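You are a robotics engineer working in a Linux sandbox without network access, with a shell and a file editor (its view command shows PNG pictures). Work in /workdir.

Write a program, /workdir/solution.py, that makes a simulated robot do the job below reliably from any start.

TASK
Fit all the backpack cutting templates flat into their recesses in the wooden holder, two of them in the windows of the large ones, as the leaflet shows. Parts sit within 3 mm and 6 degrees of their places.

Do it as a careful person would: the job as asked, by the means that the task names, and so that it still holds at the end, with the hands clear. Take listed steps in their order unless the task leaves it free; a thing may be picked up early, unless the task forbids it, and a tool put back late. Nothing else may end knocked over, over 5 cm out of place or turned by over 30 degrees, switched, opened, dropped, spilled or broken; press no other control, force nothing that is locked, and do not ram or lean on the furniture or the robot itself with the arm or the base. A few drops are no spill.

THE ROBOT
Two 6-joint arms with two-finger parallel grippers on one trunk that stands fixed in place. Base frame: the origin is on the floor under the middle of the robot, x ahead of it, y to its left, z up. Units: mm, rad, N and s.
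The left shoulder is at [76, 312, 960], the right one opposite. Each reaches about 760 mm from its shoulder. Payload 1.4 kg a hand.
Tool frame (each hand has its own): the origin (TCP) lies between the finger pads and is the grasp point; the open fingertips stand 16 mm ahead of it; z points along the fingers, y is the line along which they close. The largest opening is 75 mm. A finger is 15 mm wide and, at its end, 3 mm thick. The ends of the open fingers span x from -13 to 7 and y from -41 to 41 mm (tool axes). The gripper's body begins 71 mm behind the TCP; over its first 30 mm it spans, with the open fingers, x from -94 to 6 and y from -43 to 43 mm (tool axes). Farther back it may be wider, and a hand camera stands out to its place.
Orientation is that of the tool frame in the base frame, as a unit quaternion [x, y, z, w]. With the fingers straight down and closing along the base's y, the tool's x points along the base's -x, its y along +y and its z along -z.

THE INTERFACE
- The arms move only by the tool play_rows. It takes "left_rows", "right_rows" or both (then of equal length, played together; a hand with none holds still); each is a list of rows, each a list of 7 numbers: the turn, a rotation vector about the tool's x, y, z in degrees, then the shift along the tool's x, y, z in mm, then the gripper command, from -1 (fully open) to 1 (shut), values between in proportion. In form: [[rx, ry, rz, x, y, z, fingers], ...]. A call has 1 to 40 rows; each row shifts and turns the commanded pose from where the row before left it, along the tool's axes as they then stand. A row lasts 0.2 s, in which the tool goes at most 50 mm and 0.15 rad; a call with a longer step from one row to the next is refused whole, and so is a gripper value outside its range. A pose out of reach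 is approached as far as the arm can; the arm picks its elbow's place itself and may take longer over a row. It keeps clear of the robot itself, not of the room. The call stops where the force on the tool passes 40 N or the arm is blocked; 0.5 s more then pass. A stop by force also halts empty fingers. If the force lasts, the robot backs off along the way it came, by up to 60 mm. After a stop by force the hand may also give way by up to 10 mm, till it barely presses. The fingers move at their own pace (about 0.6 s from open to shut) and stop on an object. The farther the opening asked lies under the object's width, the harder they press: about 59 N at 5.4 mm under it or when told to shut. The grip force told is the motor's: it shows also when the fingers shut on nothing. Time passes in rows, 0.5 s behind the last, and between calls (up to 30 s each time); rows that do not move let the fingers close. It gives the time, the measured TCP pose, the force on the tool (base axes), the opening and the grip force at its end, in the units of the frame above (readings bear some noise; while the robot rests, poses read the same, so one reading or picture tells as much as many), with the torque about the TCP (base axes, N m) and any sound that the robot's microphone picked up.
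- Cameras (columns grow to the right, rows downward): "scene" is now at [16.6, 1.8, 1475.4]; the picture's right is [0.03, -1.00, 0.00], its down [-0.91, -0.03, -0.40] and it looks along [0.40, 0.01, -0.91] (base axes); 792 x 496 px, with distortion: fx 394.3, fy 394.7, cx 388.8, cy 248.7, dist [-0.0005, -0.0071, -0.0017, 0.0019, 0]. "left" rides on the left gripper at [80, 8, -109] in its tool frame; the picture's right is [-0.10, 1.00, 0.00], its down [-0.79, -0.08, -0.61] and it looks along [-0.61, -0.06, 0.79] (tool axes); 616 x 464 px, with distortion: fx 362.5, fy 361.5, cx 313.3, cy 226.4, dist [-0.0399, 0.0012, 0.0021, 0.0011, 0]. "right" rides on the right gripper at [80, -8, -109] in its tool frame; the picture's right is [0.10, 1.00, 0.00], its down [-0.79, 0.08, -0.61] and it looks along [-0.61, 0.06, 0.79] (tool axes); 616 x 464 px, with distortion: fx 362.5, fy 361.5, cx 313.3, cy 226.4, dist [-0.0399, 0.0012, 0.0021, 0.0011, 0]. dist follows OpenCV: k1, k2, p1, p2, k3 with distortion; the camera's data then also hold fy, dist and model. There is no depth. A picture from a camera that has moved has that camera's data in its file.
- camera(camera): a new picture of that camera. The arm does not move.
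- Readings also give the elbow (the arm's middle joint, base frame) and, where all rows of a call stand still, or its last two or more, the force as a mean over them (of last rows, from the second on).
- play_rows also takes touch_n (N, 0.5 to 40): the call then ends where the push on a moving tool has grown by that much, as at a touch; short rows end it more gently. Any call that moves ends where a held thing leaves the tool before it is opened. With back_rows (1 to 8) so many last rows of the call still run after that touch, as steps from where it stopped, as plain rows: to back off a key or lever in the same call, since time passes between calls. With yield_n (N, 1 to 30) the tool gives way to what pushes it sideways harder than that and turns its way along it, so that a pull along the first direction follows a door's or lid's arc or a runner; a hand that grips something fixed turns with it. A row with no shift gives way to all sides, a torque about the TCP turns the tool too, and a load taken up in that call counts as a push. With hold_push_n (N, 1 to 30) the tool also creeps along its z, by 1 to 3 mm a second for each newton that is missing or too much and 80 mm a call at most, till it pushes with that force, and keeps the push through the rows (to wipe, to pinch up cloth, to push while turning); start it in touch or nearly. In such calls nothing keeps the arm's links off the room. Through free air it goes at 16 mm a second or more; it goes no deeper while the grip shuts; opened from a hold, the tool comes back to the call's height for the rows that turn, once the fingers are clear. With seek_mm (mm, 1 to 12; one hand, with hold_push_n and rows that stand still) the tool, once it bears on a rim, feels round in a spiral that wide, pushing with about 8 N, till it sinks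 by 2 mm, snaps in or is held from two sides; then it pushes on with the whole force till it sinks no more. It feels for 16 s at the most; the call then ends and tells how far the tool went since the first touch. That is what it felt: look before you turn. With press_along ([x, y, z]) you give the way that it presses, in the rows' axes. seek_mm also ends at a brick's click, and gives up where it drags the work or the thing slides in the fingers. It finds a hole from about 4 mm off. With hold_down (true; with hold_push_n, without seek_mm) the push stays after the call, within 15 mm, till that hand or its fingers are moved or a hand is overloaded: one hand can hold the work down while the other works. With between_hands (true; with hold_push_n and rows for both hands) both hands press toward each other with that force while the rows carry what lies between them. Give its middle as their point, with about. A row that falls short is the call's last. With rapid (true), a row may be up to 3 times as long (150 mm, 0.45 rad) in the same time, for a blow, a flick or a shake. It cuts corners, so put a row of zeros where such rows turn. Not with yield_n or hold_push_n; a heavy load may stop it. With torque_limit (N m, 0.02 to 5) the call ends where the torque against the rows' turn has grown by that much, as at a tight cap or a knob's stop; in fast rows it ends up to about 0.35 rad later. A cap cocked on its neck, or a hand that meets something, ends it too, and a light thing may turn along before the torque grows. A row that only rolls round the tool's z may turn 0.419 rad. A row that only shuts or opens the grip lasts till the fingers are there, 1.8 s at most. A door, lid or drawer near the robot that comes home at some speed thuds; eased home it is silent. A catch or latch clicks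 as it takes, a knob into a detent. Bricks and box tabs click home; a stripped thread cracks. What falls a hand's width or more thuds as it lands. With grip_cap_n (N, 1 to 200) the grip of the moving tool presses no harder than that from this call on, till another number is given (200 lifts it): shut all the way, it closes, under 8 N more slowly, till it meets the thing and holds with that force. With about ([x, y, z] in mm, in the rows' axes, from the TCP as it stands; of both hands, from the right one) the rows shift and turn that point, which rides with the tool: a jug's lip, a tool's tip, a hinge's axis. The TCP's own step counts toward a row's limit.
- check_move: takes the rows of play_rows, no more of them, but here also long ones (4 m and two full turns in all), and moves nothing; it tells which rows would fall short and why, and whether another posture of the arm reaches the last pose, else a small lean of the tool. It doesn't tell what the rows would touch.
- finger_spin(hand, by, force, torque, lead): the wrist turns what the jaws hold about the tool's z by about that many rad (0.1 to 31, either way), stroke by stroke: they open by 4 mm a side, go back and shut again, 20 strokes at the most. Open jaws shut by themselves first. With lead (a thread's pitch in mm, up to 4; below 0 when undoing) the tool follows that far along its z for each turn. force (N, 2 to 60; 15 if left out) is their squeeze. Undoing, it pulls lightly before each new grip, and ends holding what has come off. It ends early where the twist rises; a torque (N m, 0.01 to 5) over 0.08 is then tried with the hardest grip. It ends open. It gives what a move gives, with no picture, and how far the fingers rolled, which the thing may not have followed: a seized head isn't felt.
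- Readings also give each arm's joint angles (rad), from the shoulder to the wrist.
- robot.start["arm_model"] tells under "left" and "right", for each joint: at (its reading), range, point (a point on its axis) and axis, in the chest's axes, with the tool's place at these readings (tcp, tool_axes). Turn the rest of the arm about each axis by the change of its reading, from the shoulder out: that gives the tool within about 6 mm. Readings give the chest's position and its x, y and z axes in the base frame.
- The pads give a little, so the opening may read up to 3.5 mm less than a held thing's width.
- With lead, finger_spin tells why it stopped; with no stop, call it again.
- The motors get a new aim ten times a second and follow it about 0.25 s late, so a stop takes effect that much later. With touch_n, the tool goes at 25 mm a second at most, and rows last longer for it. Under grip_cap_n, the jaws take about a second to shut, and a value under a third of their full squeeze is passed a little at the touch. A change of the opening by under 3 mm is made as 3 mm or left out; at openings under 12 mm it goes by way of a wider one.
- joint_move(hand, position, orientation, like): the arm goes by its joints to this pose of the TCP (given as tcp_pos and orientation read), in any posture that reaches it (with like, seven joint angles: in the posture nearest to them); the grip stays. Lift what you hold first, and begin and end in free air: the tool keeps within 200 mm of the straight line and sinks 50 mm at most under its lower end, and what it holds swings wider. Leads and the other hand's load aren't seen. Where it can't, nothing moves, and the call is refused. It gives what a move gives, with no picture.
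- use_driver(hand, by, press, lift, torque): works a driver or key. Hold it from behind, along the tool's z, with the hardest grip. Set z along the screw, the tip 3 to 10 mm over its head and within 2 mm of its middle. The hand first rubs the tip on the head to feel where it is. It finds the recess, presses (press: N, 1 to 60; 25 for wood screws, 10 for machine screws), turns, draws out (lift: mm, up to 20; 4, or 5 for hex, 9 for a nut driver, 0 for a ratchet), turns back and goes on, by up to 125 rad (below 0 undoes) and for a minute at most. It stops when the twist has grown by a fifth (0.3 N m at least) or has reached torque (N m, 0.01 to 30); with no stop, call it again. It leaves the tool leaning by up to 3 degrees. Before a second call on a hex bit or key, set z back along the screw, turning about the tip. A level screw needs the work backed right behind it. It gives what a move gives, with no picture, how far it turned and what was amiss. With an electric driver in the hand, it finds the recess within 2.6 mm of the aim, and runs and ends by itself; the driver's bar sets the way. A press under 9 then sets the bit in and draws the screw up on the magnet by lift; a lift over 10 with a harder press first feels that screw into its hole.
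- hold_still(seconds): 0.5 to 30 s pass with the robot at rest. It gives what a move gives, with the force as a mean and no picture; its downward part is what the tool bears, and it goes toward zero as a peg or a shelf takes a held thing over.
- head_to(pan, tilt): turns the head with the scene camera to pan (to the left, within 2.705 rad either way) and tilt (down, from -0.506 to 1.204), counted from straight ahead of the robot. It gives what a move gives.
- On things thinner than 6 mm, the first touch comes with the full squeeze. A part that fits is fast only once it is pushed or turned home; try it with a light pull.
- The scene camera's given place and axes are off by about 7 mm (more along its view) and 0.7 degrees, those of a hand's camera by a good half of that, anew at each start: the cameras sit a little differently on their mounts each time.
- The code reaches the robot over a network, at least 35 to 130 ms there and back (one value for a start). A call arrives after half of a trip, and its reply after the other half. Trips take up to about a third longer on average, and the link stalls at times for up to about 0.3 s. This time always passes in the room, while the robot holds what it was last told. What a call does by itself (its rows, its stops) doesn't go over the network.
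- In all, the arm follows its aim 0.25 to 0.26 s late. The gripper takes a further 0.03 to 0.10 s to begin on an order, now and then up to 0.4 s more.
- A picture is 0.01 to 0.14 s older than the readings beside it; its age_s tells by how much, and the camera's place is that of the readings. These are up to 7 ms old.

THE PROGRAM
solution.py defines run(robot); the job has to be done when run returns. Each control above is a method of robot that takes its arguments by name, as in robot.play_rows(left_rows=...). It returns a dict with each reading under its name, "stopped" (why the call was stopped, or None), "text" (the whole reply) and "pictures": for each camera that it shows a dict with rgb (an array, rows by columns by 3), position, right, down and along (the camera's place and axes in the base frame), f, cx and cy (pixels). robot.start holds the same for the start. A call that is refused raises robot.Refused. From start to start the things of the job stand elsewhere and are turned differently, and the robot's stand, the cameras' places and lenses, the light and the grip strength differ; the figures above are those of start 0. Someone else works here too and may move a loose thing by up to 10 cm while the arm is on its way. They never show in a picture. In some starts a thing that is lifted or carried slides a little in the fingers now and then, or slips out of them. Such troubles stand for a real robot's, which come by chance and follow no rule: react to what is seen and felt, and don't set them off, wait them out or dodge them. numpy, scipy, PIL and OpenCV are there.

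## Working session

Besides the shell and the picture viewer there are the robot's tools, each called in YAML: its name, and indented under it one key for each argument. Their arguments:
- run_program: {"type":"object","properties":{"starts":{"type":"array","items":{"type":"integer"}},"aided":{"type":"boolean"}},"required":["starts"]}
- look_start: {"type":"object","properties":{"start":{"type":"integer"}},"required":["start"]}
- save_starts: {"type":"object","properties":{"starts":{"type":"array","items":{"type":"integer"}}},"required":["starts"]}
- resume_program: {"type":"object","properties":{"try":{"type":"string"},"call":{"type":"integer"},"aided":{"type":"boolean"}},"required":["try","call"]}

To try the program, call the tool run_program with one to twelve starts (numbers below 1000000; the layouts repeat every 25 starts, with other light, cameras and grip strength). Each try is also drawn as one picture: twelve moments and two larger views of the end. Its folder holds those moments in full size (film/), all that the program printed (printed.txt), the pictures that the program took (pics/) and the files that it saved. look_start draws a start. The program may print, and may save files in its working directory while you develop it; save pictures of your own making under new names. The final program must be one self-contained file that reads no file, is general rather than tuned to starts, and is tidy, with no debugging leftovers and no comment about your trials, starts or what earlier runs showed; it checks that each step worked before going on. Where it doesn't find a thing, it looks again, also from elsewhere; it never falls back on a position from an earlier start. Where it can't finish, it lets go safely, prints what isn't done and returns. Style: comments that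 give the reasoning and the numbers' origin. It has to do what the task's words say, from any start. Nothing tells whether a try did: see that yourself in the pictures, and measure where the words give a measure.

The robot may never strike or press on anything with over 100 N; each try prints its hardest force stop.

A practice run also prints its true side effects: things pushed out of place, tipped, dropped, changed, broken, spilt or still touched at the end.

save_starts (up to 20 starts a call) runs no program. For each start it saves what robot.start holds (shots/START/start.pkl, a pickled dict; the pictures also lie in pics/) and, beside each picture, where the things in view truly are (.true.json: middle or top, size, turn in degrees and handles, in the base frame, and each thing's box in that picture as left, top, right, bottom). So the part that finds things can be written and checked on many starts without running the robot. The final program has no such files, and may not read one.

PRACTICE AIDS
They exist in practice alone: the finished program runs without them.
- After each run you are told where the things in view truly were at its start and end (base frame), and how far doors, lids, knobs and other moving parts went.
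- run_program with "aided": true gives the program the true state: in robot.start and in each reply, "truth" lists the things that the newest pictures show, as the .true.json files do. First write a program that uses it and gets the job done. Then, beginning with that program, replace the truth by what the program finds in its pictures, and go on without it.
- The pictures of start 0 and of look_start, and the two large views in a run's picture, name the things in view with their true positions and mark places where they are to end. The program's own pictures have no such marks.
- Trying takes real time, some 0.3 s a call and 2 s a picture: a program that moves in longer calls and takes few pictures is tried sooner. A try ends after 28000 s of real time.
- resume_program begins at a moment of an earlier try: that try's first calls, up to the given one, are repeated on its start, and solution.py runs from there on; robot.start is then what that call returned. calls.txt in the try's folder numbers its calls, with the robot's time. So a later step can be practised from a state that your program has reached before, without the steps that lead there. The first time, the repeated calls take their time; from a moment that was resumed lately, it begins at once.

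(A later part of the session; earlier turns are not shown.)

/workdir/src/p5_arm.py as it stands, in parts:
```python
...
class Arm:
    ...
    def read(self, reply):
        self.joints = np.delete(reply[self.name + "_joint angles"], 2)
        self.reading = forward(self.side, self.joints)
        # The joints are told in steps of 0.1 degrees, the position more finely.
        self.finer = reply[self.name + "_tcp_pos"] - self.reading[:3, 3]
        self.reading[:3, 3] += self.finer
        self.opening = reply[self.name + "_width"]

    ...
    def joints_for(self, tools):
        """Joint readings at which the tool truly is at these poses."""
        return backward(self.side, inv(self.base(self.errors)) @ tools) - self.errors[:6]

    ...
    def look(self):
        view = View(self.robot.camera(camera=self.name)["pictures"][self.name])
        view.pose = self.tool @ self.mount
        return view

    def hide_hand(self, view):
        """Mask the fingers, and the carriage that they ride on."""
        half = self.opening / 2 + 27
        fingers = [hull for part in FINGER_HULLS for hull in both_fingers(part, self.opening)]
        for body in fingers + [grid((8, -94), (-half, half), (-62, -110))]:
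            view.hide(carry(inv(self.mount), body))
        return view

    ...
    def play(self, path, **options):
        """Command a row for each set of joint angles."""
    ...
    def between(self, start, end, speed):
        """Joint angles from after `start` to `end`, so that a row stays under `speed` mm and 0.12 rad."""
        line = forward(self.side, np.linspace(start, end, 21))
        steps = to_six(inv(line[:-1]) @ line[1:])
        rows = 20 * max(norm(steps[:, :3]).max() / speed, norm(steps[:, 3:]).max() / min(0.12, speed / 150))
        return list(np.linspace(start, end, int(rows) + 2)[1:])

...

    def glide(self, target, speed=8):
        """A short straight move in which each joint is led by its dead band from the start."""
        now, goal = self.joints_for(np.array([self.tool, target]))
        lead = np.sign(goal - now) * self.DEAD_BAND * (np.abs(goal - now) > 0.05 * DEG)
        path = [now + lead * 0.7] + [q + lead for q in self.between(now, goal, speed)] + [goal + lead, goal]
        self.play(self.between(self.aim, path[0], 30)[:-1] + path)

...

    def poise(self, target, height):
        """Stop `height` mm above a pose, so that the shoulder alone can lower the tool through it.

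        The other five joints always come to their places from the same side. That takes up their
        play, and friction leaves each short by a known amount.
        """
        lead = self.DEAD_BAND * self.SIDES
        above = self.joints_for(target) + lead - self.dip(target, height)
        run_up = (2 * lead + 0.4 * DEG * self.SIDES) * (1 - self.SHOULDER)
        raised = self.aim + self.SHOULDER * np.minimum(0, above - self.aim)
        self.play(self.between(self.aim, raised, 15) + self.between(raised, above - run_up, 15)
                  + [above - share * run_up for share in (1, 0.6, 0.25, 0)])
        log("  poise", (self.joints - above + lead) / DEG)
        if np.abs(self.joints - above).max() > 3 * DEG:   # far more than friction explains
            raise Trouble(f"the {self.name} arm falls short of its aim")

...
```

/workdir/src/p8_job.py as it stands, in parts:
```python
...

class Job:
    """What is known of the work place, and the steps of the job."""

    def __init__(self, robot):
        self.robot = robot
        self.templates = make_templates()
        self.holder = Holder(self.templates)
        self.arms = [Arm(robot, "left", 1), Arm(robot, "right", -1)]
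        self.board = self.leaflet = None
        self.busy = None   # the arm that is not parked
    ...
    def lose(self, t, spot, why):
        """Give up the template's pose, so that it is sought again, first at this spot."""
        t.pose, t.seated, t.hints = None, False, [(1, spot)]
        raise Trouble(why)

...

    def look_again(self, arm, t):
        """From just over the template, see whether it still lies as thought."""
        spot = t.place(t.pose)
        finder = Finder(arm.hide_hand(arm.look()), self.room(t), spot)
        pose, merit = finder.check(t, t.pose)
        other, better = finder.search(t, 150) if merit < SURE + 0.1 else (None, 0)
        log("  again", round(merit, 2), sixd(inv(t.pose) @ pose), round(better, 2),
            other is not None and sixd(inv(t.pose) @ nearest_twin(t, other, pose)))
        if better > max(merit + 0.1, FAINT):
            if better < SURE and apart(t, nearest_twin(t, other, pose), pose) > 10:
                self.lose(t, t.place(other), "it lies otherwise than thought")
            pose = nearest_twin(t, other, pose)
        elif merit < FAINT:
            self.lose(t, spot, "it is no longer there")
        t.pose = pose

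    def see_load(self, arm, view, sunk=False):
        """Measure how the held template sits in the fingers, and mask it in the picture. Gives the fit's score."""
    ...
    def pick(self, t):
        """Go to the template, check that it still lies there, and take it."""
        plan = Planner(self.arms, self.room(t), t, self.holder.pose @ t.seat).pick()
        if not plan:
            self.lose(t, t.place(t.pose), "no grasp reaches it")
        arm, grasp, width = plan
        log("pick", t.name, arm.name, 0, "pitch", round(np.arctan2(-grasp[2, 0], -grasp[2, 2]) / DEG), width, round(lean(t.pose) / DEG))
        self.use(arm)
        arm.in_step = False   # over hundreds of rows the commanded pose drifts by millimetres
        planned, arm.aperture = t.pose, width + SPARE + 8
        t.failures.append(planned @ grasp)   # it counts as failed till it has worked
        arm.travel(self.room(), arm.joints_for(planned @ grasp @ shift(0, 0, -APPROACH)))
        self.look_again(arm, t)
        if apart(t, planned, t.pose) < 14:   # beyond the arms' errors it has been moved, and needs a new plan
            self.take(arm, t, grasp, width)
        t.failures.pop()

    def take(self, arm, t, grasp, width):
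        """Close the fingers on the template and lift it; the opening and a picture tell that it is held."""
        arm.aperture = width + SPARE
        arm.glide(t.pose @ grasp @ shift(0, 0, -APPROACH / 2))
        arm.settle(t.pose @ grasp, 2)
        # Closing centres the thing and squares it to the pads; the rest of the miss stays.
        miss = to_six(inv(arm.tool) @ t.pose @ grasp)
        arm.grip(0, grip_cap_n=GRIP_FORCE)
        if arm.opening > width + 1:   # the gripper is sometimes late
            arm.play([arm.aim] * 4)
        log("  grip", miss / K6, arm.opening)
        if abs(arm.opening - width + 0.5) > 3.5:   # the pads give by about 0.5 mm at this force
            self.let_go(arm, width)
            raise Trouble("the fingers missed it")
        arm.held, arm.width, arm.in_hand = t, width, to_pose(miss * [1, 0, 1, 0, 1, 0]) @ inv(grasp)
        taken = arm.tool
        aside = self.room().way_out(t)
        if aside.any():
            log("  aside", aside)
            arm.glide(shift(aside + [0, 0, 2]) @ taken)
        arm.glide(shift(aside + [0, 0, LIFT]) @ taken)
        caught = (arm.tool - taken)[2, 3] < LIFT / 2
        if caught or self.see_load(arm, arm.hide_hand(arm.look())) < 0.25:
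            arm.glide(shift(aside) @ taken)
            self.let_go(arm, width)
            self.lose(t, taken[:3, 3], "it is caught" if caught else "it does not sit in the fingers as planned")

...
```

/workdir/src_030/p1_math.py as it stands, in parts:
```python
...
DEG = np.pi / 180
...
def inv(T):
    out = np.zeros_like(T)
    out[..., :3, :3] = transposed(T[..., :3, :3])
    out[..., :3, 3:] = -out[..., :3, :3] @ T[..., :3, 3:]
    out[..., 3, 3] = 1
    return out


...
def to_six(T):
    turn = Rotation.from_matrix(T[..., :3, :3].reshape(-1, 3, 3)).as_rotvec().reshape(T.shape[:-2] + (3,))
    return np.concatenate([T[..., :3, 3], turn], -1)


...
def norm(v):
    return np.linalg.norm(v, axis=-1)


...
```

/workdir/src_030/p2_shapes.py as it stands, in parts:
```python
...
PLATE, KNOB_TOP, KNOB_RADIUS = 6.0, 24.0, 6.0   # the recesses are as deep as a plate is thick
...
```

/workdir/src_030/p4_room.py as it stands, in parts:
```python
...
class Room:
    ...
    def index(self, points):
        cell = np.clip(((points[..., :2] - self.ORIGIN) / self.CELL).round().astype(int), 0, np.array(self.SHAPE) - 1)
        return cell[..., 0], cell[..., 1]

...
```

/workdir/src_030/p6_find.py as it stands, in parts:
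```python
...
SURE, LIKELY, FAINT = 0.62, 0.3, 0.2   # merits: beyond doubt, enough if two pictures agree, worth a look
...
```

```bash
cd /workdir; python - <<'EOF'
import re
p='src/p5_arm.py'
s=open(p).read()
old=s[s.index('    def glide(self, target, speed=8):'):s.index('    def poise(self, target, height):')]
new='''    def glide(self, target, speed=8, more=0):
        """A short straight move in which each joint is led by its dead band, and `more`, from the start."""
        now, goal = self.joints_for(np.array([self.tool, target]))
        lead = np.sign(goal - now) * (self.DEAD_BAND + more) * (np.abs(goal - now) > 0.05 * DEG)
        path = [now + lead * 0.7] + [q + lead for q in self.between(now, goal, speed)] + [goal + lead, goal]
        self.play(self.between(self.aim, path[0], 30)[:-1] + path)

    def settle(self, target, mm):
        """Glide to a pose, and up to three times more while the readings miss it by over `mm`.

        Friction grows with the reach, so a joint that fell short is led by that much more the next time.
        """
        more = 0
        for _ in range(4):
            start, goal = self.joints_for(np.array([self.tool, target]))
            self.glide(target, more=more)
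            miss = to_six(inv(self.tool) @ target)
            log("  settle", miss / K6, more / DEG)
            if norm(miss[:3]) < mm and norm(miss[3:]) < mm * 0.5 * DEG:
                return
            more = np.clip(more + (goal - self.joints_for(self.tool)) * np.sign(goal - start), 0, 0.6 * DEG)

'''
s=s.replace(old,new)
open(p,'w').write(s)
EOF
grep -n "grip\|pick\|missed" runs/031_start77/out.txt | head -80; cat src/p6_find.py
```

```text
138:[74 352s p33] pick front panel right 0 pitch 38 12.0 0
141:[80 374s p34]   grip [-0.95 -0.34  1.24  0.   -0.32  0.06] 11.5
163:[99 416s p41] pick front panel left 0 pitch 30 12.0 7
165:[108 456s p42]   grip [-1.2  -1.44 -1.    0.09  0.06  0.17] 11.2
180:[123 481s p47] pick back panel left 0 pitch 0 12.0 2
182:[129 494s p48]   grip [ 0.82  0.27  0.88 -0.04 -0.1   0.04] 11.5
203:[148 537s p55] pick back panel left 0 pitch -7 12.0 5
205:[154 552s p56]   grip [ 0.59  1.33  0.03 -0.17  0.08  0.21] 11.2
220:[169 580s p61] pick lash patch right 0 pitch 0 12.0 0
222:[176 608s p62]   grip [-0.3   0.42 -0.15  0.1  -0.01 -0.13] 11.0
227:[185 628s p64] pick lash patch left 0 pitch 23 12.0 0
229:[192 654s p65]   grip [-1.67  0.32  0.38 -0.26 -0.48  0.1 ] 11.2
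246:[207 679s p70] pick front pocket right 0 pitch 30 12.0 0
248:[214 702s p71]   grip [-0.81  0.64  1.47 -0.12 -0.08  0.07] 11.0
265:[229 729s p76] pick left gusset right 0 pitch 30 12.0 0
268:[236 746s p77]   grip [ 0.71  0.23  1.29 -0.15  0.14  0.05] 11.5
273:[245 764s p79] pick left gusset left 0 pitch 0 12.0 0
275:[252 783s p80]   grip [ 0.83 -0.08  1.07 -0.   -0.15  0.03] 11.2
296:[271 828s p87] pick left gusset left 0 pitch 23 12.0 8
298:[277 846s p88]   grip [-0.06  0.03 -0.42 -0.02 -0.1  -0.03] 11.2
313:[292 871s p93] pick right gusset left 0 pitch 30 12.0 0
316:[300 889s p94]   grip [-0.39 -1.38 -0.04  0.07  0.03  0.06] 11.2
321:[309 909s p96] pick right gusset right 0 pitch -15 12.0 0
323:[316 934s p97]   grip [ 0.89 -0.05  1.    0.21  0.2   0.02] 11.2
344:[335 978s p104] pick right gusset right 0 pitch 23 12.0 10
347:[342 997s p105]   grip [-0.32  0.83  0.76  0.22 -0.23 -0.  ] 11.2
363:[357 1020s p110] pick left strap left 0 pitch 90 12.0 88
371:[368 1056s p111] pick left strap left 0 pitch -30 6.0 87
381:[377 1087s p115] pick left strap left 0 pitch -15 6.0 100
391:[386 1123s p119] pick left strap left 0 pitch -15 6.0 99
401:[395 1158s p123] pick left strap left 0 pitch -15 6.0 100
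411:[404 1192s p127] pick left strap left 0 pitch 98 12.0 99
414:[412 1221s p128]   grip [ 3.07  2.69  3.42 -0.47  0.11  0.06] 0.0
417:[415 1225s p128] PRINT left strap: the fingers missed it
419:[415 1225s p128] pick left strap left 0 pitch 90 12.0 97
422:[423 1247s p129]   grip [ 1.25  2.3   3.25 -0.31  0.15  0.09] 0.0
424:[426 1251s p129] PRINT left strap: the fingers missed it
426:[426 1251s p129] pick left strap left 0 pitch 98 12.0 97
428:[434 1272s p130]   grip [ 4.58  4.69  3.75 -0.59  0.43 -0.24] 0.0
430:[437 1277s p130] PRINT left strap: the fingers missed it
432:[437 1277s p130] pick left strap left 0 pitch 105 12.0 95
436:[445 1299s p131]   grip [ 1.57  1.28  1.72 -0.32  0.23 -0.12] 11.0
443:[455 1319s p133] pick left strap left 0 pitch 0 12.0 0
445:[461 1330s p134]   grip [-0.79 -0.35 -0.11 -0.15 -0.07  0.2 ] 11.5
461:[476 1359s p139] pick right strap right 0 pitch -15 12.0 21
463:[483 1380s p140]   grip [-0.38  0.83  0.32 -0.16 -0.11  0.16] 11.2
478:[499 1412s p145] pick handle left 0 pitch -15 12.0 0
480:[506 1437s p146]   grip [ 0.93 -0.08  0.06 -0.    0.14 -0.06] 11.0
501:[526 1483s p153] pick handle right 0 pitch 23 12.0 14
503:[533 1511s p154]   grip [-0.85  0.62  1.07 -0.11 -0.41 -0.11] 11.2
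533:[557 1549s p162] pick side pocket left 0 pitch 38 12.0 0
535:[564 1577s p163]   grip [ 0.36  0.07  0.91  0.29 -0.02  0.05] 11.2
540:[573 1597s p165] pick side pocket left 0 pitch 0 12.0 0
542:[579 1609s p166]   grip [-0.38 -0.17 -0.87 -0.28 -0.09 -0.09] 11.2
558:[594 1637s p171] pick bag floor left 0 pitch 0 12.0 0
560:[601 1649s p172]   grip [-0.36  0.71  0.13 -0.24 -0.16 -0.06] 11.2
581:[620 1689s p179] pick bag floor left 0 pitch 0 12.0 2
583:[626 1699s p180]   grip [-1.03 -0.32  1.66  0.02  0.08  0.15] 11.2


# ------------------------------------------------------------------------- finding the templates

# Two axes across the grey of log RGB. In their plane, shade and the light thrown back by the wood move
# all colours alike: toward the hue WARM by up to 0.16, or by 0.07 the other way.
CHROMA, WARM = np.array([[1, -1, 0] / np.sqrt(2), [1, 1, -2] / np.sqrt(6)], "f4"), 72
# How far a fit may move from its guess.
LYING_FLAT = firm(spread([15, 15, 2.5], [0.5, 0.5, 20]))
LYING_ANYHOW = firm(spread(10, 15))
SURE, LIKELY, FAINT = 0.62, 0.3, 0.2   # merits: beyond doubt, enough if two pictures agree, worth a look
FLAT_BONUS = 0.08   # a free fit has three more ways to please the picture than a flat one


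def soften(image, sigma):
    """A wide blur, at a quarter of the size."""
    return blur(cv2.resize(image.astype("f4"), None, fx=0.25, fy=0.25, interpolation=cv2.INTER_AREA), sigma / 4)


class Finder:
    """Looks for templates anywhere in a hand camera's picture: by colour first, then by their edges."""

    def __init__(self, view, room, aim):
        self.view, self.room, self.aim, self.eye = view, room, aim, view.pose[:3, 3]
        self.scale = view.picture["f"] / norm(self.eye - aim)   # pixels per mm
        smooth = blur(view.solid, 1.2)
        self.grey, chroma = smooth.mean(2), smooth @ CHROMA.T
        # Board and table are grey, so their tint is that of the light and the camera.
        uv = view.pixels(room.plain)
        uv = uv[sample(view.free, uv) > 0.99]
        self.chroma = chroma - (np.median(sample(chroma, uv), 0) if len(uv) > 20 else 0)

    def tint(self, t):
        """For each pixel, how well it suits the template's plate (0 to 1)."""
        if t.colour in (WHITE, BLACK):
            shade = self.grey - np.log(110) if t.colour == WHITE else np.log(190) - self.grey
            return (np.clip(3 - norm(self.chroma) / 0.1, 0, 1) * np.clip(shade / 0.3, 0, 1)).astype("f4")
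        hue, strength = t.colour
        chroma, warm = self.chroma @ rot(2, hue * DEG)[:2, :2], rot(2, (WARM - hue) * DEG)[:2, 0]
        along, across = np.moveaxis(chroma - warm * np.clip(chroma[..., 1:] * warm[1], -0.07, 0.16), -1, 0) / strength
        return (np.clip(2 * (along - 2 * np.abs(across)), 0, 1) * np.clip(4.5 - 2 * along, 0, 1)).astype("f4")

    def on_ground(self, uv):
        """The point, at a plate's height over holder, board or table, that a pixel shows."""
        ray = self.view.ray(uv)
        for level in self.room.levels:
            spot = self.eye + ray * (level + PLATE - self.eye[2]) / min(ray[2], -0.1)
            if self.room.height(spot) > level - 1:
                break
        return spot

    def spots(self, t, tint):
        """Places on the ground where the template may be, the likeliest first."""
        view, size = self.view, t.size * self.scale
        if t.colour in (WHITE, BLACK):
            # Board and table are as white and as black, but only a thing has edges that run all ways.
            edge = np.clip(view.contrast / 0.05 - 0.4, 0, 1) * cv2.erode(view.free, disc(7))
            clue = soften(edge, 8 * self.scale) - norm(soften(view.grain * edge[..., None], 8 * self.scale))
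            clue *= soften(tint * view.free, 8 * self.scale) * soften(norm(self.chroma) < 0.2, 8 * self.scale) ** 2
        else:
            clue = soften(tint * view.free, size / 2.5) - soften(tint * view.free, size)
        peaks = np.argwhere((clue == cv2.dilate(clue, disc(size / 4))) & (clue > max(0.03, 0.25 * clue.max())))
        return [self.on_ground(peak[::-1] * 4 + 1.5) for peak in peaks[np.argsort(-clue[tuple(peaks.T)])]]

    def laid(self, t, attitudes, spot):
        """Poses, in the camera's frame, that rest on the ground about in line with `spot`."""
        aside = at_height(RNG.normal(size=(len(attitudes), 2)), 0)
        rays = spot + aside * t.size / 4 - self.eye
        ground = self.room.height(spot + aside[::-1] * t.size / 2)
        offset = attitudes[:, :3, :3] @ t.middle
        height = ground + offset[:, 2] - carry(attitudes, t.points[t.hull.vertices])[..., 2].min(1)
        where = self.eye + rays * ((height - self.eye[2]) / rays[:, 2])[:, None]
        return inv(self.view.pose) @ shift(where - offset) @ attitudes

    def coloured(self, t, T, tint):
        """The share of the plate that has its colour, for poses in the camera's frame."""
        uv = self.view.project(carry(T, t.inner))
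        seen = sample(self.view.free, uv)
        return (sample(tint, uv) * seen).sum(1) / (0.8 * seen.sum(1) + 0.2 * len(t.inner))

    def varied(self, t, poses, count, flat):
        """Offspring of good poses: slid, tilted or turned round, since a fit can catch on half the edges."""
        mm, degrees = ([t.size / 6] * 2 + [0], [0, 0, 6]) if flat else ([t.size / 6] * 2 + [3], [18, 18, 10])
        turns = [rot(2, np.pi), rot(2, np.pi / 2)] + ([] if flat else [rot(0, np.pi), rot(1, np.pi)])
        turns = np.array(turns + [np.eye(4)] * 5)
        moves = turns[RNG.integers(len(turns), size=count)] @ scatter(count, mm, degrees)
        return poses[np.arange(count) % len(poses)] @ shift(t.middle) @ moves @ shift(-t.middle)

    def judge(self, t, tint):
        """A function that rates poses by edges, colour and plausibility; about 1 is a perfect match."""
        def merit(T, share, visible):
            # A template rests on the ground and can't stand on its knob. On the holder it must show
            # stitching and knob, since its empty recess has the same outline.
            poses = self.view.pose @ T
            gap = self.room.above(poses, t.points, self.room.ground)
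            likely = np.where(lean(poses) > 155 * DEG, 0.5, 1) / (1 + (gap / 12) ** 4)
            on_holder = self.room.height(poses[:, :3, 3]) > self.room.levels[0] - 1
            if on_holder.any():
                likely[on_holder] *= np.clip(self.view.score(T[on_holder], t.marks, 3, 1.0)[0] / 0.2 - 0.75, 0, 1)
            # A quarter of any edges are met by chance, and a view from above shows 55 % of the model.
            return (share - 0.25) / 0.75 * visible / 0.55 * np.minimum(0.4 + self.coloured(t, T, tint), 1) * likely
        return merit

    def breed(self, t, guesses, flat, tint):
        """Fit the guesses, keep the best that differ, vary them and repeat: the best pose and its merit."""
        view, prior, judge = self.view, LYING_FLAT if flat else LYING_ANYHOW, self.judge(t, tint)
        poses, merits = np.zeros((0, 4, 4)), np.zeros(0)
        for _ in range(3 if flat else 4):
            fitted, gained = view.sift(guesses, guesses, t.edges, prior, (8, 8, 5, 3), 4.0, judge)
            poses, merits = np.r_[poses, fitted], np.r_[merits, gained]
            order = np.argsort(-merits)[:60]
            marks = carry(poses[order], [(0, 0, 0), (0, 0, KNOB_TOP)])
            twin = np.tril(norm(marks[:, None] - marks).max(-1) < 3, -1).any(1)
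            order = order[~twin][:12]
            poses, merits = poses[order], merits[order]
            guesses = self.varied(t, poses[:8], 64 if flat else 200, flat)
        T, merit = view.best_fit(poses, t.edges, prior, judge=judge)
        return view.pose @ T, merit + FLAT_BONUS * flat

    def search(self, t, radius, lowest=0):
        """The best pose within `radius` of the aim, and its merit. `lowest` 1 leaves the holder out."""
        tint, neutral = self.tint(t), t.colour in (WHITE, BLACK)
        spots = [s for s in self.spots(t, tint) if self.room.may_lie(s) and norm(s - self.aim) < radius
                 and self.room.height(s) < self.room.levels[lowest] + 1]
        found = [(None, 0.0)]
        for flat in (True, False):
            for spot in spots[:4 if neutral else 3] + [self.aim]:
                attitudes = rot(2, RNG.uniform(0, 2 * np.pi, 1500)) if flat else t.attitudes(3000)
                guesses = self.laid(t, attitudes, spot)
                if not neutral:
                    colour = self.coloured(t, guesses, tint)
                    if colour.max() < 0.4:
                        continue
                    guesses = guesses[np.argsort(-colour)]
                found.append(self.breed(t, guesses[:200 if flat else 600], flat, tint))
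                if flat and found[-1][1] > SURE:
                    return found[-1]
        return max(found, key=lambda f: f[1])

    def check(self, t, pose):
        """Fit a pose known from another picture, to within the error of the arms: pose and merit."""
        flat = lean(pose) < 3 * DEG
        deviations = spread([4, 4, 2.5], [0.5, 0.5, 3]) if flat else spread(3.5, 4)
        T = inv(self.view.pose) @ pose
        guesses = T @ to_pose(RNG.normal(size=(120, 6)) * deviations)
        T, merit = self.view.best_fit(guesses, t.edges, firm(deviations), T, judge=self.judge(t, self.tint(t)))
        return self.view.pose @ T, merit + FLAT_BONUS * flat
```

```bash
cd /workdir; cat src/p7_plan.py; cat dev/debug.py; cat dev/s.py; cat dev/g1.py
```

```text
# -------------------------------------------------------------------------------------- planning
# Costs share one scale: 1 is a joint 0.1 rad from its limit, or a hand that leans by 25 degrees.

APPROACH, LIFT = 40.0, 32.0   # straight runs to a grasp and up from it; the lift clears other knobs
SPARE = 16.0                  # how much wider than their load the fingers open
REGRASP_COST = 2.5
TOPPLED = 70 * DEG            # a plate that leans more than this rests on its knob


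def hand_clears(t, grasps, width, extra=0.0):
    """Whether the hand, opened a little, stays 2 mm off the knob, and that and `extra` off the plate's faces."""
    points = carry(grasps, np.concatenate(hand_clouds(width + 5)))
    hit = np.abs(points[..., 2] - PLATE / 2) < PLATE / 2 + 2.2 + extra
    hit[hit] = t.covers(points[hit][:, :2], 2)
    hit |= (norm(points[..., :2]) < KNOB_RADIUS + 2) & (np.abs(points[..., 2] - KNOB_TOP / 2) < KNOB_TOP / 2 + 2)
    return ~hit.any(1)


def grasps_of(t):
    """Ways to hold a template: tool poses in its frame, the widths between the pads, and costs."""
    # The pads meet a thing 7 mm from their ends, or 4 mm where it lies too low for that.
    turn, pitch, shallow = grid(np.arange(0, 360, 7.5) * DEG, np.arange(-120, 121, 7.5) * DEG, (0, 1)).T
    hands = rot(1, -pitch) @ DOWN @ shift(-1, 0, -9 - 3.5 * shallow)
    # A wide plate stops fingertips that come too low. A narrow one would get between them, so they aim higher.
    narrow = t.outline.outside(np.zeros(2)) > -KNOB_RADIUS - SPARE / 2
    extra = 2.3 * narrow * (np.abs(pitch) < 50 * DEG)
    found, left = [], np.ones(len(turn), bool)
    for height in (15.8, 17.0, 18.2, 19.4, 20.6):   # on the knob, as low as the plate lets the fingers go
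        poses = shift(0, 0, height) @ rot(2, turn) @ hands
        good = left.copy()
        good[left] = hand_clears(t, poses[left], 2 * KNOB_RADIUS, extra[left, None])
        found.append((poses[good], 2 * KNOB_RADIUS, 0.25 * (height - 15.8 - extra[good]) + 1.5 * shallow[good]))
        left &= ~good
    # A toppled template may also be taken by two parallel edges of its plate.
    for out in t.outline.out:
        ends = (t.rim @ out).min(), (t.rim @ out).max()
        if (t.outline.out @ out).min() < -0.999 and np.ptp(ends) < WIDE_OPEN - 2 * SPARE:
            for aside in (-4, 0, 4):
                pads = rot(2, np.arctan2(*out[::-1]) - np.pi / 2) @ shift(aside, np.mean(ends), PLATE / 2)
                poses = pads @ hands[turn == 0]
                good = hand_clears(t, poses, np.ptp(ends))
                found.append((poses[good], np.ptp(ends), 0.5 + abs(aside) / 8 + shallow[turn == 0][good]))
    # Or by the plate's faces, 3 mm inside the rim and a finger's width off the knob. This is the last
    # choice, since the camera then sees the plate edge-on.
    xy, out = t.outline.sample(8)
    pads = shift(at_height(xy - 3 * out, PLATE / 2)) @ rot(2, np.arctan2(*out.T[::-1])) @ rot(1, np.pi / 2)
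    pads = pads[norm(pads[:, :2, 3]) > KNOB_RADIUS + 15, None, None] @ rot(2, np.array([[1], [-1]]) * np.pi / 2)
    for less in (0, 1):
        poses = (pads @ hands[(turn == 0) & (shallow == less) & (np.abs(pitch) < 35 * DEG)]).reshape(-1, 4, 4)
        poses = poses[hand_clears(t, poses, PLATE)]
        found.append((poses, PLATE, np.full(len(poses), 4 + 1.5 * less)))
    return (np.concatenate([f[0] for f in found]), np.concatenate([np.full(len(f[0]), f[1]) for f in found]),
            np.concatenate([f[2] for f in found]))


def strain(arm, tools):
    """The cost of working at tool poses. Near its limits an arm is coarse and has no room to correct.

    The gap to the body is known to about 7 mm, so a tight one is worth a try if nothing else is left.
    """
    opening = 2 * KNOB_RADIUS + SPARE + 8
    margins = arm.margins(tools, opening)
    near = margins[0] > 0.06
    for way in (shift(0, 0, LIFT) @ tools[near], tools[near] @ shift(0, 0, -APPROACH)):
        margins[:, near] = np.minimum(margins[:, near], arm.margins(way, opening) + [[0.02], [0]])
    angle, gap = margins
    return np.where((angle > 0.06) & (gap > -5), 0.1 / np.maximum(angle, 0.06) + 5 * np.exp(-gap / 7), np.inf)


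def low_view(arm, tools, least):
    """The cost of a camera that looks at the fingertips from less than `least` above the level."""
    sight = unit(tools[:, :3, :3] @ (arm.mount[:3, 3] - [0, 0, 9]))
    return (np.maximum(least - np.arcsin(sight[:, 2]), 0) / (10 * DEG)) ** 2


class Planner:
    """Chooses for one template the arm, the grasp, and whether to set it down on the way."""

    def __init__(self, arms, room, t, seat):
        self.arms, self.room, self.t = arms, room, t
        self.seats = seat @ rot(2, 2 * np.pi * np.arange(t.turns) / t.turns)
        t.grasps = t.grasps or grasps_of(t)
        self.grasps, self.widths, self.costs = t.grasps
        self.to_seat = {arm: self.seating(arm, self.grasps, self.widths).min(0) for arm in arms}
        self.flat_places = self.toppled_places = None

    def work(self, arm, tools, widths):
        """Strain, and costs for little room and for what has failed before.

        The fingertips may just touch other things; the rest of the hand keeps 5 mm off.
        """
        cost = strain(arm, tools)
        for failed in self.t.failures:
            cost += 3 * (norm(transposed(tools - failed)) < [0.3, 0.3, 0.3, 30]).all(1)
        for width in np.unique(widths):
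            these = np.isfinite(cost) & (widths == width)
            tips, rest = np.minimum(*(self.room.clearance(tools[these] @ shift(0, 0, -back), width + SPARE)
                                      for back in (0, APPROACH / 2)))
            cost[these] += np.where((tips > -1) & (rest > 5), np.exp(-tips / 2) + 3 * np.exp(-rest / 6), np.inf)
        return cost

    def taking(self, arm, tools, widths):
        """Costs of closing the fingers at tool poses, with a view of the template to check it by."""
        return self.work(arm, tools, widths) + low_view(arm, tools, 22 * DEG)

    def seating(self, arm, grasps, widths):
        """Costs by seat and grasp. Aiming at a recess needs a steeper view than taking a knob."""
        costs = np.array([self.work(arm, seat @ grasps, widths) for seat in self.seats])
        return costs + ((np.pi - lean(grasps)) / (27 * DEG)) ** 2 + low_view(arm, grasps, 33 * DEG)

    def rated(self, poses, finishing, count):
        """Resting places with the cost of going on from each, given each arm's costs after a grasp."""
        poses = RNG.permutation(poses)[:count]
        onward = np.full(len(poses), np.inf)
        for arm in self.arms:
            costs = finishing[arm] + self.costs
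            for i in np.argsort(costs)[:60]:
                if np.isfinite(costs[i]):
                    tools = poses @ self.grasps[i]
                    onward = np.minimum(onward, costs[i] + strain(arm, tools) + low_view(arm, tools, 22 * DEG))
        # The plain board is a better ground than the holder with its recesses.
        onward += self.room.height(poses[:, :3, 3]) > self.room.board[2, 3] + 1
        best = np.argsort(onward)[:count // 2]
        return poses[best], onward[best]

    def releases(self, arm, grasps, widths, before, places, may_tilt):
        """For each grasp the best way found to set the template down: cost, pose let go in, pose at rest.

        If the hand can't lean far enough, it lets go with the plate tilted on an edge, by up to 40
        degrees. That is short of the template's balance, so it settles flat.
        """
        places, onward = places
        result = np.full(len(grasps), np.inf), np.zeros((len(grasps), 4, 4)), np.zeros((len(grasps), 4, 4))
        usable = np.flatnonzero(np.isfinite(before))
        if len(usable) and len(places):
            i, j = RNG.choice(usable, 60000), RNG.integers(len(places), size=60000)
            away = unit(grasps[:, :2, 2])
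            edge = rot(2, np.arctan2(*away.T[::-1])) @ shift((away @ self.t.rim.T).max(1), 0, 0)
            tilt = np.clip(np.pi - lean(grasps)[i] - RNG.uniform(20, 60, len(i)) * DEG, 0, 40 * DEG) * may_tilt
            poses = places[j] @ edge[i] @ rot(1, tilt) @ inv(edge)[i]
            costs = REGRASP_COST + before[i] + onward[j] + (tilt / (25 * DEG)) ** 2
            order = np.argsort(costs + strain(arm, poses @ grasps[i]))[:5000]
            costs[order] += self.work(arm, poses[order] @ grasps[i[order]], widths[i[order]])
            order = order[np.argsort(-costs[order])]
            for out, values in zip(result, (costs[order], poses[order], places[j[order]])):
                out[i[order]] = values
        return result

    def laying_flat(self, arm, grasps, widths, before):
        """The best releases that leave the template flat, where either arm can take it on to its seat."""
        if self.flat_places is None:
            self.flat_places = self.rated(self.room.resting_places(self.t, np.eye(4)), self.to_seat, 4000)
        return self.releases(arm, grasps, widths, before, self.flat_places, True)

    def moving_toppled(self, arm, grasps, widths, before):
        """Like laying_flat, but the template stays toppled, where a better grasp can reach it."""
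        if self.toppled_places is None:
            attitude = shift(-self.t.pose[:3, 3]) @ self.t.pose
            lying = shift(0, 0, -carry(attitude, self.t.points)[:, 2].min()) @ attitude @ self.grasps
            tips, rest = (carry(lying, cloud)[..., 2].min(1) for cloud in hand_clouds(2 * KNOB_RADIUS + SPARE))
            clear = np.where((tips > 0) & (rest > 8), np.exp(-tips / 2), np.inf)
            finishing = {a: self.laying_flat(a, self.grasps, self.widths, clear)[0] for a in self.arms}
            self.toppled_places = self.rated(self.room.resting_places(self.t, attitude), finishing, 4000)
        return self.releases(arm, grasps, widths, before, self.toppled_places, False)

    def detours(self):
        """The ways to set the template down, each with the least that it can cost."""
        ways = [(self.laying_flat, REGRASP_COST + 1), (self.moving_toppled, 2 * REGRASP_COST + 3)]
        return ways if lean(self.t.pose) > TOPPLED else ways[:1]

    def pick(self):
        """Arm, grasp and width for the template as it lies, or None."""
        taking = {arm: self.taking(arm, self.t.pose @ self.grasps, self.widths) + self.costs for arm in self.arms}
        costs = np.array([taking[arm] + self.to_seat[arm] for arm in self.arms])
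        for way, least in self.detours():
            if costs.min() > least:
                costs = np.minimum(costs, [way(arm, self.grasps, self.widths, taking[arm])[0] for arm in self.arms])
        if not np.isfinite(costs.min()):
            return None
        which, i = np.unravel_index(costs.argmin(), costs.shape)
        log("  cost", round(costs.min(), 1))
        return self.arms[which], self.grasps[i], self.widths[i]

    def put(self, arm):
        """For the grasp in hand: the turn in which to seat it, or else the poses of its setting down."""
        held = arm, inv(arm.in_hand)[None], np.array([arm.width])
        costs = self.seating(*held)[:, 0]
        best = costs.min(), rot(2, 2 * np.pi * costs.argmin() / self.t.turns), None
        for way, least in self.detours():
            if best[0] > least:
                cost, release, rest = (a[0] for a in way(*held, np.zeros(1)))
                if cost < best[0]:
                    best = cost, None, (release, rest)
        return best[1:] if np.isfinite(best[0]) else (None, (self.t.pose, self.t.pose))   # else back where it was


# ---- development only
import builtins as _b, pickle, time, traceback
np.set_printoptions(precision=2, suppress=True, linewidth=200, legacy="1.25")
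K6 = np.array([1, 1, 1, DEG, DEG, DEG])
def sixd(T): return to_six(T) / K6
_out = open('out.txt', 'w'); _t0 = time.time(); _state = dict(t=0, pics=0, calls=0); _LOG = []; _WAS = {}
def log(*a): _b.print(f"[{_state['calls']} {_state['t']:.0f}s p{_state['pics']}]", *a, file=_out, flush=True)
def print(*a): log('PRINT', *a); _b.print(*a)
def _true(t):
    q = next((q for q in _state.get('truth') or [] if q['name'].startswith(t.name)), None)
    return q and (q.get('centre'), q.get('yaw'), q.get('tilt'))
class Spy:
    def __init__(s, r): s.r = r; s.start = r.start; s.Refused = r.Refused
    def __getattr__(s, n):
        def f(**k):
            chk = None
            if n == 'play_rows':
                key = next(a for a in k if a.endswith('_rows'))
                if False: chk = s.r.check_move(**{key: k[key]})['text']
            r = getattr(s.r, n)(**k); _state['calls'] += 1; _state['t'] = r.get('time_s', _state['t']); _state['pics'] += n == 'camera'
            if n == 'camera': _state['truth'] = r.get('truth')
            j = _state.get('job'); held = [a.held.name for a in j.arms if a.held] if j and hasattr(j, 'arms') else []
            for q in r.get('truth') or []:
                c = np.array(q.get('centre') or q.get('top'), float); old = _WAS.get(q['name']); now = (c, q.get('yaw') or 0, q.get('tilt') or 0)
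                if old is not None and (np.abs(c - old[0]).max() > 1.5 or abs((now[1] - old[1] + 180) % 360 - 180) > 2 or abs(now[2] - old[2]) > 2):
                    if not any(q['name'].startswith(h) for h in held): log('  MOVED', n, q['name'], *old, '->', *now)
                    _WAS[q['name']] = now
                elif old is None: _WAS[q['name']] = now
            if 'out of reach' in r['text']: log('  REACH', [l for l in r['text'].split('\n') if 'reach' in l], 'CHECK', chk and chk[:900], 'PATH', _state.get('path'), 'NOW', [r[h + '_joint angles'] for h in ('left', 'right')])
            elif chk and ('short' in chk.split('time_s')[0] and 'no row' not in chk.lower()) and _state.setdefault('nchk', 0) < 3: _state['nchk'] += 1; log('  CHK', chk[:400])
            extra = r['text'].split('head pan')[-1].split('\n', 1)[1:]
            if r.get('stopped') or (n != 'camera' and 'sound' in r['text']): log('  STOP/SOUND', n, r.get('stopped'), r['text'][:200].split('time_s')[0], extra)
            return r
        return f
_play = Arm.play
def _spy_play(a, path, **o):
    _state['path'] = (a.name, len(path), np.array([a.aim] + list(path))[::max(1, len(path) // 12)].round(2).tolist(), np.round(path[-1], 2)); return _play(a, path, **o)
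Arm.play = _spy_play
_look = Arm.look
def _spy_look(a):
    v = _look(a); j = _state['job']
    _LOG.append(dict(n=_state['pics'], h=a.name, pic=v.picture, pose=v.pose, mount=a.mount, opening=a.opening, joints=a.joints, errors=a.errors, doubt=a.doubt, finer=a.finer, held=a.held and a.held.name, in_hand=a.in_hand, width=a.width,
                     holder=j.holder.pose, board=j.board, leaflet=j.leaflet, parts=[(t.pose, t.seated) for t in j.templates], truth=_state.get('truth')))
    return v
Arm.look = _spy_look
_init = Job.__init__
def _spy_init(j, r): _state['job'] = j; _init(j, r)
Job.__init__ = _spy_init
_run = run
def run(robot):
    try: _run(Spy(robot))
    except Exception: print(traceback.format_exc()[-1500:])
    finally:
        for e in _LOG: e['pic'] = dict(e['pic'], rgb=cv2.imencode('.png', e['pic']['rgb'])[1])
        pickle.dump(_LOG, open('log.pkl', 'wb')); log('real', time.time() - _t0, 'cpu', time.process_time())
import sys,re,glob
for d in sys.argv[1:]:
  for f in sorted(glob.glob(f'/workdir/runs/{d}*/out.txt')):
    o=f.split('/')[-2]+':'
    for l in open(f):
        m=re.match(r'\[(\d+) (\d+)s p(\d+)\]\s+(\w+)(.*)',l)
        if not m: continue
        c,t,p,k,r=m.groups();w=r.split()
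        if k=='pick': n=re.match(r' (.*) (left|right) ([\d.]+) pitch (-?\d+) ([\d.]+) (\d+)',r).groups();o+=f'\n p{p} {t}s {n[0]} {n[1][0].upper()}{n[3]}'+(f' lean{n[5]}' if int(n[5])>4 else '')+(' edge' if n[4]!='12.0' else '')+':'
        elif k=='ready': o+=f' r{w[-1]}'
        elif k=='down': o+=f' D{float(w[-1]):.1f}'
        elif k=='seek': o+=' SEEK'
        elif k=='set': o+=f' set{w[-1]}'
        elif k=='inspect': o+=f' I{float(w[-1]):.1f}'
        elif k=='study': o+=' st'
        elif k=='scan' and int(p)>27: o+=' f'
        elif k=='PRINT': o+=f' <{r.strip()[:50]}>' if r.strip()[:50] not in o[-60:] else ''
        elif k=='STOP': o+=f' STOP@{c}'
        elif k=='real': o+=f' END {t}s p{p} real {float(w[0]):.0f} cpu {float(w[2]):.0f}'
    print(o)
import re,glob,sys,numpy as np
np.set_printoptions(precision=1,suppress=True,linewidth=170)
rows=[]
for f in sorted(sum((glob.glob(f'/workdir/runs/{r}*/out.txt') for r in sys.argv[1:]),[])):
    T=open(f).read().split('\n')
    for i,l in enumerate(T):
        m=re.match(r'\[(\d+) (\d+)s p(\d+)\] pick (.*) (left|right) [\d.]+ pitch (-?\d+) ([\d.]+) (\d+)',l)
        if m: pk=m
        m=re.match(r'\[(\d+) (\d+)s p\d+\]\s+again',l)
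        if m: c0=int(m[1])
        m=re.match(r'\[(\d+) (\d+)s p\d+\]\s+grip \[(.*)\] ([\d.]+)',l)
        if m:
            v=[float(x) for x in m[3].split()]; rows.append((f.split('/')[-2],pk[3],pk[4],pk[5],int(pk[6]),int(pk[8]),int(m[1])-c0,v,float(m[4])))
A=np.array([r[7] for r in rows]); top=np.array([r[5]>60 for r in rows]); n=np.array([r[6] for r in rows])
for nm,m in (('flat',~top),('toppled',top)):
    print(nm,m.sum(),'calls',np.bincount(n[m])); print(np.percentile(A[m,:3],[1,5,25,50,75,95,99],axis=0).T)
for r in rows:
    if r[8]<4 or r[5]>60: print(*r[:7],np.array(r[7][:3]),r[8])
```

```bash
cd /workdir; python - <<'EOF'
p='src/p8_job.py'
s=open(p).read()
s=s.replace('''    def look_again(self, arm, t):
        """From just over the template, see whether it still lies as thought."""''','''    def look_again(self, arm, t, width):
        """From just over the template, see whether it still lies as thought."""''')
s=s.replace('''        elif merit < FAINT:
            self.lose(t, spot, "it is no longer there")''','''        elif merit < FAINT * in_view(width):
            self.lose(t, spot, "it is no longer there")''')
s=s.replace("self.look_again(arm, t)\n","self.look_again(arm, t, width)\n")
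s=s.replace("self.see_load(arm, arm.hide_hand(arm.look())) < 0.25:","self.see_load(arm, arm.hide_hand(arm.look())) < 0.25 * in_view(width):")
s=s.replace('''class Job:
''','''def in_view(width):
    """How much of a template the camera can see in a grasp: about half if the plate is held by its faces."""
    return 0.5 if width == PLATE else 1.0


class Job:
''')
open(p,'w').write(s)
EOF
grep -n "in_view" src/*.py; grep -n "^PLATE\|PLATE =" src/*.py; sh mk.sh
```

```text
src/p8_job.py:19:def in_view(width):
src/p8_job.py:275:        elif merit < FAINT * in_view(width):
src/p8_job.py:336:        if caught or self.see_load(arm, arm.hide_hand(arm.look())) < 0.25 * in_view(width):
src/p2_shapes.py:7:PLATE, KNOB_TOP, KNOB_RADIUS = 6.0, 24.0, 6.0   # the recesses are as deep as a plate is thick
```

run_program:
  starts: [127,112,113,114]
  aided: true

```text
start 127: the program ran to its end; ended at 1194 s after 470 calls; force stops 0; side effects: none; picture: runs/033_start127/film.png
truly, at the start (base frame, mm): back panel template middle [564.0, 292.0, 780.0], turned 90.0 degrees; front panel template middle [564.0, -172.0, 780.0], turned -96.0 degrees; left gusset template middle [569.0, -258.0, 780.0], turned 90.0 degrees; right gusset template middle [588.0, 380.0, 780.0], turned 98.0 degrees; right strap template middle [526.0, -355.0, 775.0], turned 33.0 degrees; bag floor template middle [416.0, 405.0, 780.0], turned 161.0 degrees; side pocket template middle [450.0, -165.0, 780.0], turned 0.0 degrees; handle template middle [456.0, 305.0, 780.0], turned -10.0 degrees; front pocket template middle [450.0, -240.0, 780.0], turned 180.0 degrees; lash patch template middle [452.0, -312.0, 780.0], turned -60.0 degrees; template holder middle [532.0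, 60.0, 777.0], turned -90.0 degrees; grey project board middle [518.0, 60.0, 759.0], turned -90.0 degrees
truly, at the end (base frame, mm): back panel template middle [558.0, 108.0, 792.0], turned -90.0 degrees; front panel template middle [558.0, 12.0, 792.0], turned -90.0 degrees; left gusset template middle [558.0, 174.0, 792.0], turned -90.0 degrees; right gusset template middle [557.0, -55.0, 792.0], turned -90.0 degrees; left strap template middle [558.0, 214.0, 792.0], turned -90.0 degrees; right strap template middle [556.0, -94.0, 792.0], turned -89.0 degrees; bag floor template middle [474.0, 60.0, 792.0], turned -90.0 degrees; side pocket template middle [475.0, 164.0, 792.0], turned -90.0 degrees; handle template middle [475.0, -50.0, 792.0], turned 90.0 degrees; front pocket template middle [538.0, 12.0, 792.0], turned -90.0 degrees; lash patch template middle [579.0, 108.0, 792.0], turned -179.0 degrees
left strap: it lies otherwise than thought
All templates are in place.

start 112: the program ran to its end; ended at 3062 s after 924 calls; force stops 0; side effects: none; picture: runs/033_start112/film.png
truly, at the start (base frame, mm): back panel template middle [564.0, 142.0, 780.0], turned 90.0 degrees; front panel template middle [564.0, -322.0, 780.0], turned -96.0 degrees; left gusset template middle [569.0, -408.0, 780.0], turned 90.0 degrees; right gusset template middle [567.0, 228.0, 780.0], turned -85.0 degrees; left strap template middle [586.0, 384.0, 762.0], turned 166.0 degrees; right strap template middle [565.0, -468.0, 780.0], turned 90.0 degrees; bag floor template middle [450.0, 245.0, 780.0], turned 90.0 degrees; side pocket template middle [399.0, -263.0, 776.0], turned 137.0 degrees; handle template middle [667.0, 165.0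, 762.0], turned -10.0 degrees; front pocket template middle [450.0, -390.0, 780.0], turned 180.0 degrees; lash patch template middle [480.0, -507.0, 760.0], turned 155.0 degrees
truly, at the end (base frame, mm): back panel template middle [558.0, -43.0, 792.0], turned -90.0 degrees; front panel template middle [558.0, -138.0, 792.0], turned -90.0 degrees; left gusset template middle [557.0, 24.0, 792.0], turned -90.0 degrees; right gusset template middle [556.0, -205.0, 792.0], turned -90.0 degrees; left strap template middle [557.0, 64.0, 792.0], turned -89.0 degrees; right strap template middle [556.0, -244.0, 792.0], turned -90.0 degrees; bag floor template middle [474.0, -91.0, 792.0], turned -90.0 degrees; side pocket template middle [475.0, 15.0, 792.0], turned -90.0 degrees; handle template middle [474.0, -200.0, 792.0], turned 90.0 degrees; front pocket template middle [538.0, -138.0, 792.0], turned -90.0 degrees; lash patch template middle [480.0, -507.0, 760.0], turned 155.0 degrees
front panel: the right arm was stopped: stopped in row 6 (right hand): the held thing left the tool; the commanded pose is now the measured one
lash patch: it is nowhere to be seen
lash patch: it is nowhere to be seen
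lash patch: it is nowhere to be seen
Not in place: lash patch

start 113: the program ran to its end; ended at 1335 s after 483 calls; force stops 0; side effects: none; picture: runs/033_start113/film.png
truly, at the start (base frame, mm): back panel template middle [564.0, 192.0, 780.0], turned 90.0 degrees; front panel template middle [564.0, -272.0, 780.0], turned -96.0 degrees; left gusset template middle [569.0, -358.0, 780.0], turned 90.0 degrees; right gusset template middle [567.0, 278.0, 780.0], turned -85.0 degrees; left strap template middle [587.0, 409.0, 762.0], turned 138.0 degrees; right strap template middle [518.0, -450.0, 777.0], turned -153.0 degrees; bag floor template middle [457.0, 304.0, 780.0], turned 163.0 degrees; side pocket template middle [384.0, -276.0, 769.0], turned -171.0 degrees; handle template middle [455.0, 168.0, 780.0], turned -179.0 degrees; front pocket template middle [450.0, -340.0, 780.0], turned 180.0 degrees; lash patch template middle [411.0, -472.0, 760.0], turned -175.0 degrees
truly, at the end (base frame, mm): back panel template middle [558.0, 8.0, 792.0], turned -90.0 degrees; front panel template middle [558.0, -88.0, 792.0], turned -89.0 degrees; left gusset template middle [558.0, 74.0, 792.0], turned -90.0 degrees; right gusset template middle [556.0, -155.0, 792.0], turned -90.0 degrees; left strap template middle [557.0, 114.0, 792.0], turned -89.0 degrees; right strap template middle [556.0, -194.0, 792.0], turned -90.0 degrees; bag floor template middle [474.0, -40.0, 792.0], turned -90.0 degrees; side pocket template middle [475.0, 65.0, 792.0], turned -90.0 degrees; handle template middle [474.0, -150.0, 792.0], turned -90.0 degrees; front pocket template middle [539.0, -88.0, 792.0], turned -89.0 degrees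; lash patch template middle [578.0, 8.0, 792.0], turned -90.0 degrees
right strap: the right arm was stopped: stopped in row 13 (right hand): the held thing left the tool; the commanded pose is now the measured one
All templates are in place.

start 114: the program ran to its end; ended at 1154 s after 450 calls; force stops 0; side effects: none; picture: runs/033_start114/film.png
truly, at the start (base frame, mm): back panel template middle [564.0, 192.0, 780.0], turned 90.0 degrees; front panel template middle [564.0, -272.0, 780.0], turned -96.0 degrees; left gusset template middle [569.0, -358.0, 780.0], turned 90.0 degrees; right gusset template middle [619.0, 278.0, 780.0], turned 88.0 degrees; left strap template middle [488.0, 368.0, 777.0], turned 154.0 degrees; right strap template middle [565.0, -418.0, 780.0], turned 90.0 degrees; bag floor template middle [408.0, 311.0, 780.0], turned -70.0 degrees; side pocket template middle [450.0, -265.0, 780.0], turned 0.0 degrees; handle template middle [672.0, 221.0, 762.0], turned -161.0 degrees; front pocket template middle [474.0, -351.0, 780.0], turned 6.0 degrees; lash patch template middle [452.0, -412.0, 780.0], turned -60.0 degrees
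truly, at the end (base frame, mm): back panel template middle [558.0, 8.0, 792.0], turned -90.0 degrees; front panel template middle [558.0, -89.0, 792.0], turned -90.0 degrees; left gusset template middle [558.0, 74.0, 792.0], turned -90.0 degrees; right gusset template middle [558.0, -155.0, 792.0], turned -90.0 degrees; left strap template middle [557.0, 113.0, 792.0], turned -90.0 degrees; right strap template middle [556.0, -194.0, 792.0], turned -90.0 degrees; bag floor template middle [474.0, -40.0, 792.0], turned -90.0 degrees; side pocket template middle [475.0, 64.0, 792.0], turned -90.0 degrees; handle template middle [474.0, -150.0, 792.0], turned -90.0 degrees; front pocket template middle [539.0, -89.0, 792.0], turned -90.0 degrees; lash patch template middle [579.0, 8.0, 792.0], turned 0.0 degrees
All templates are in place.
```

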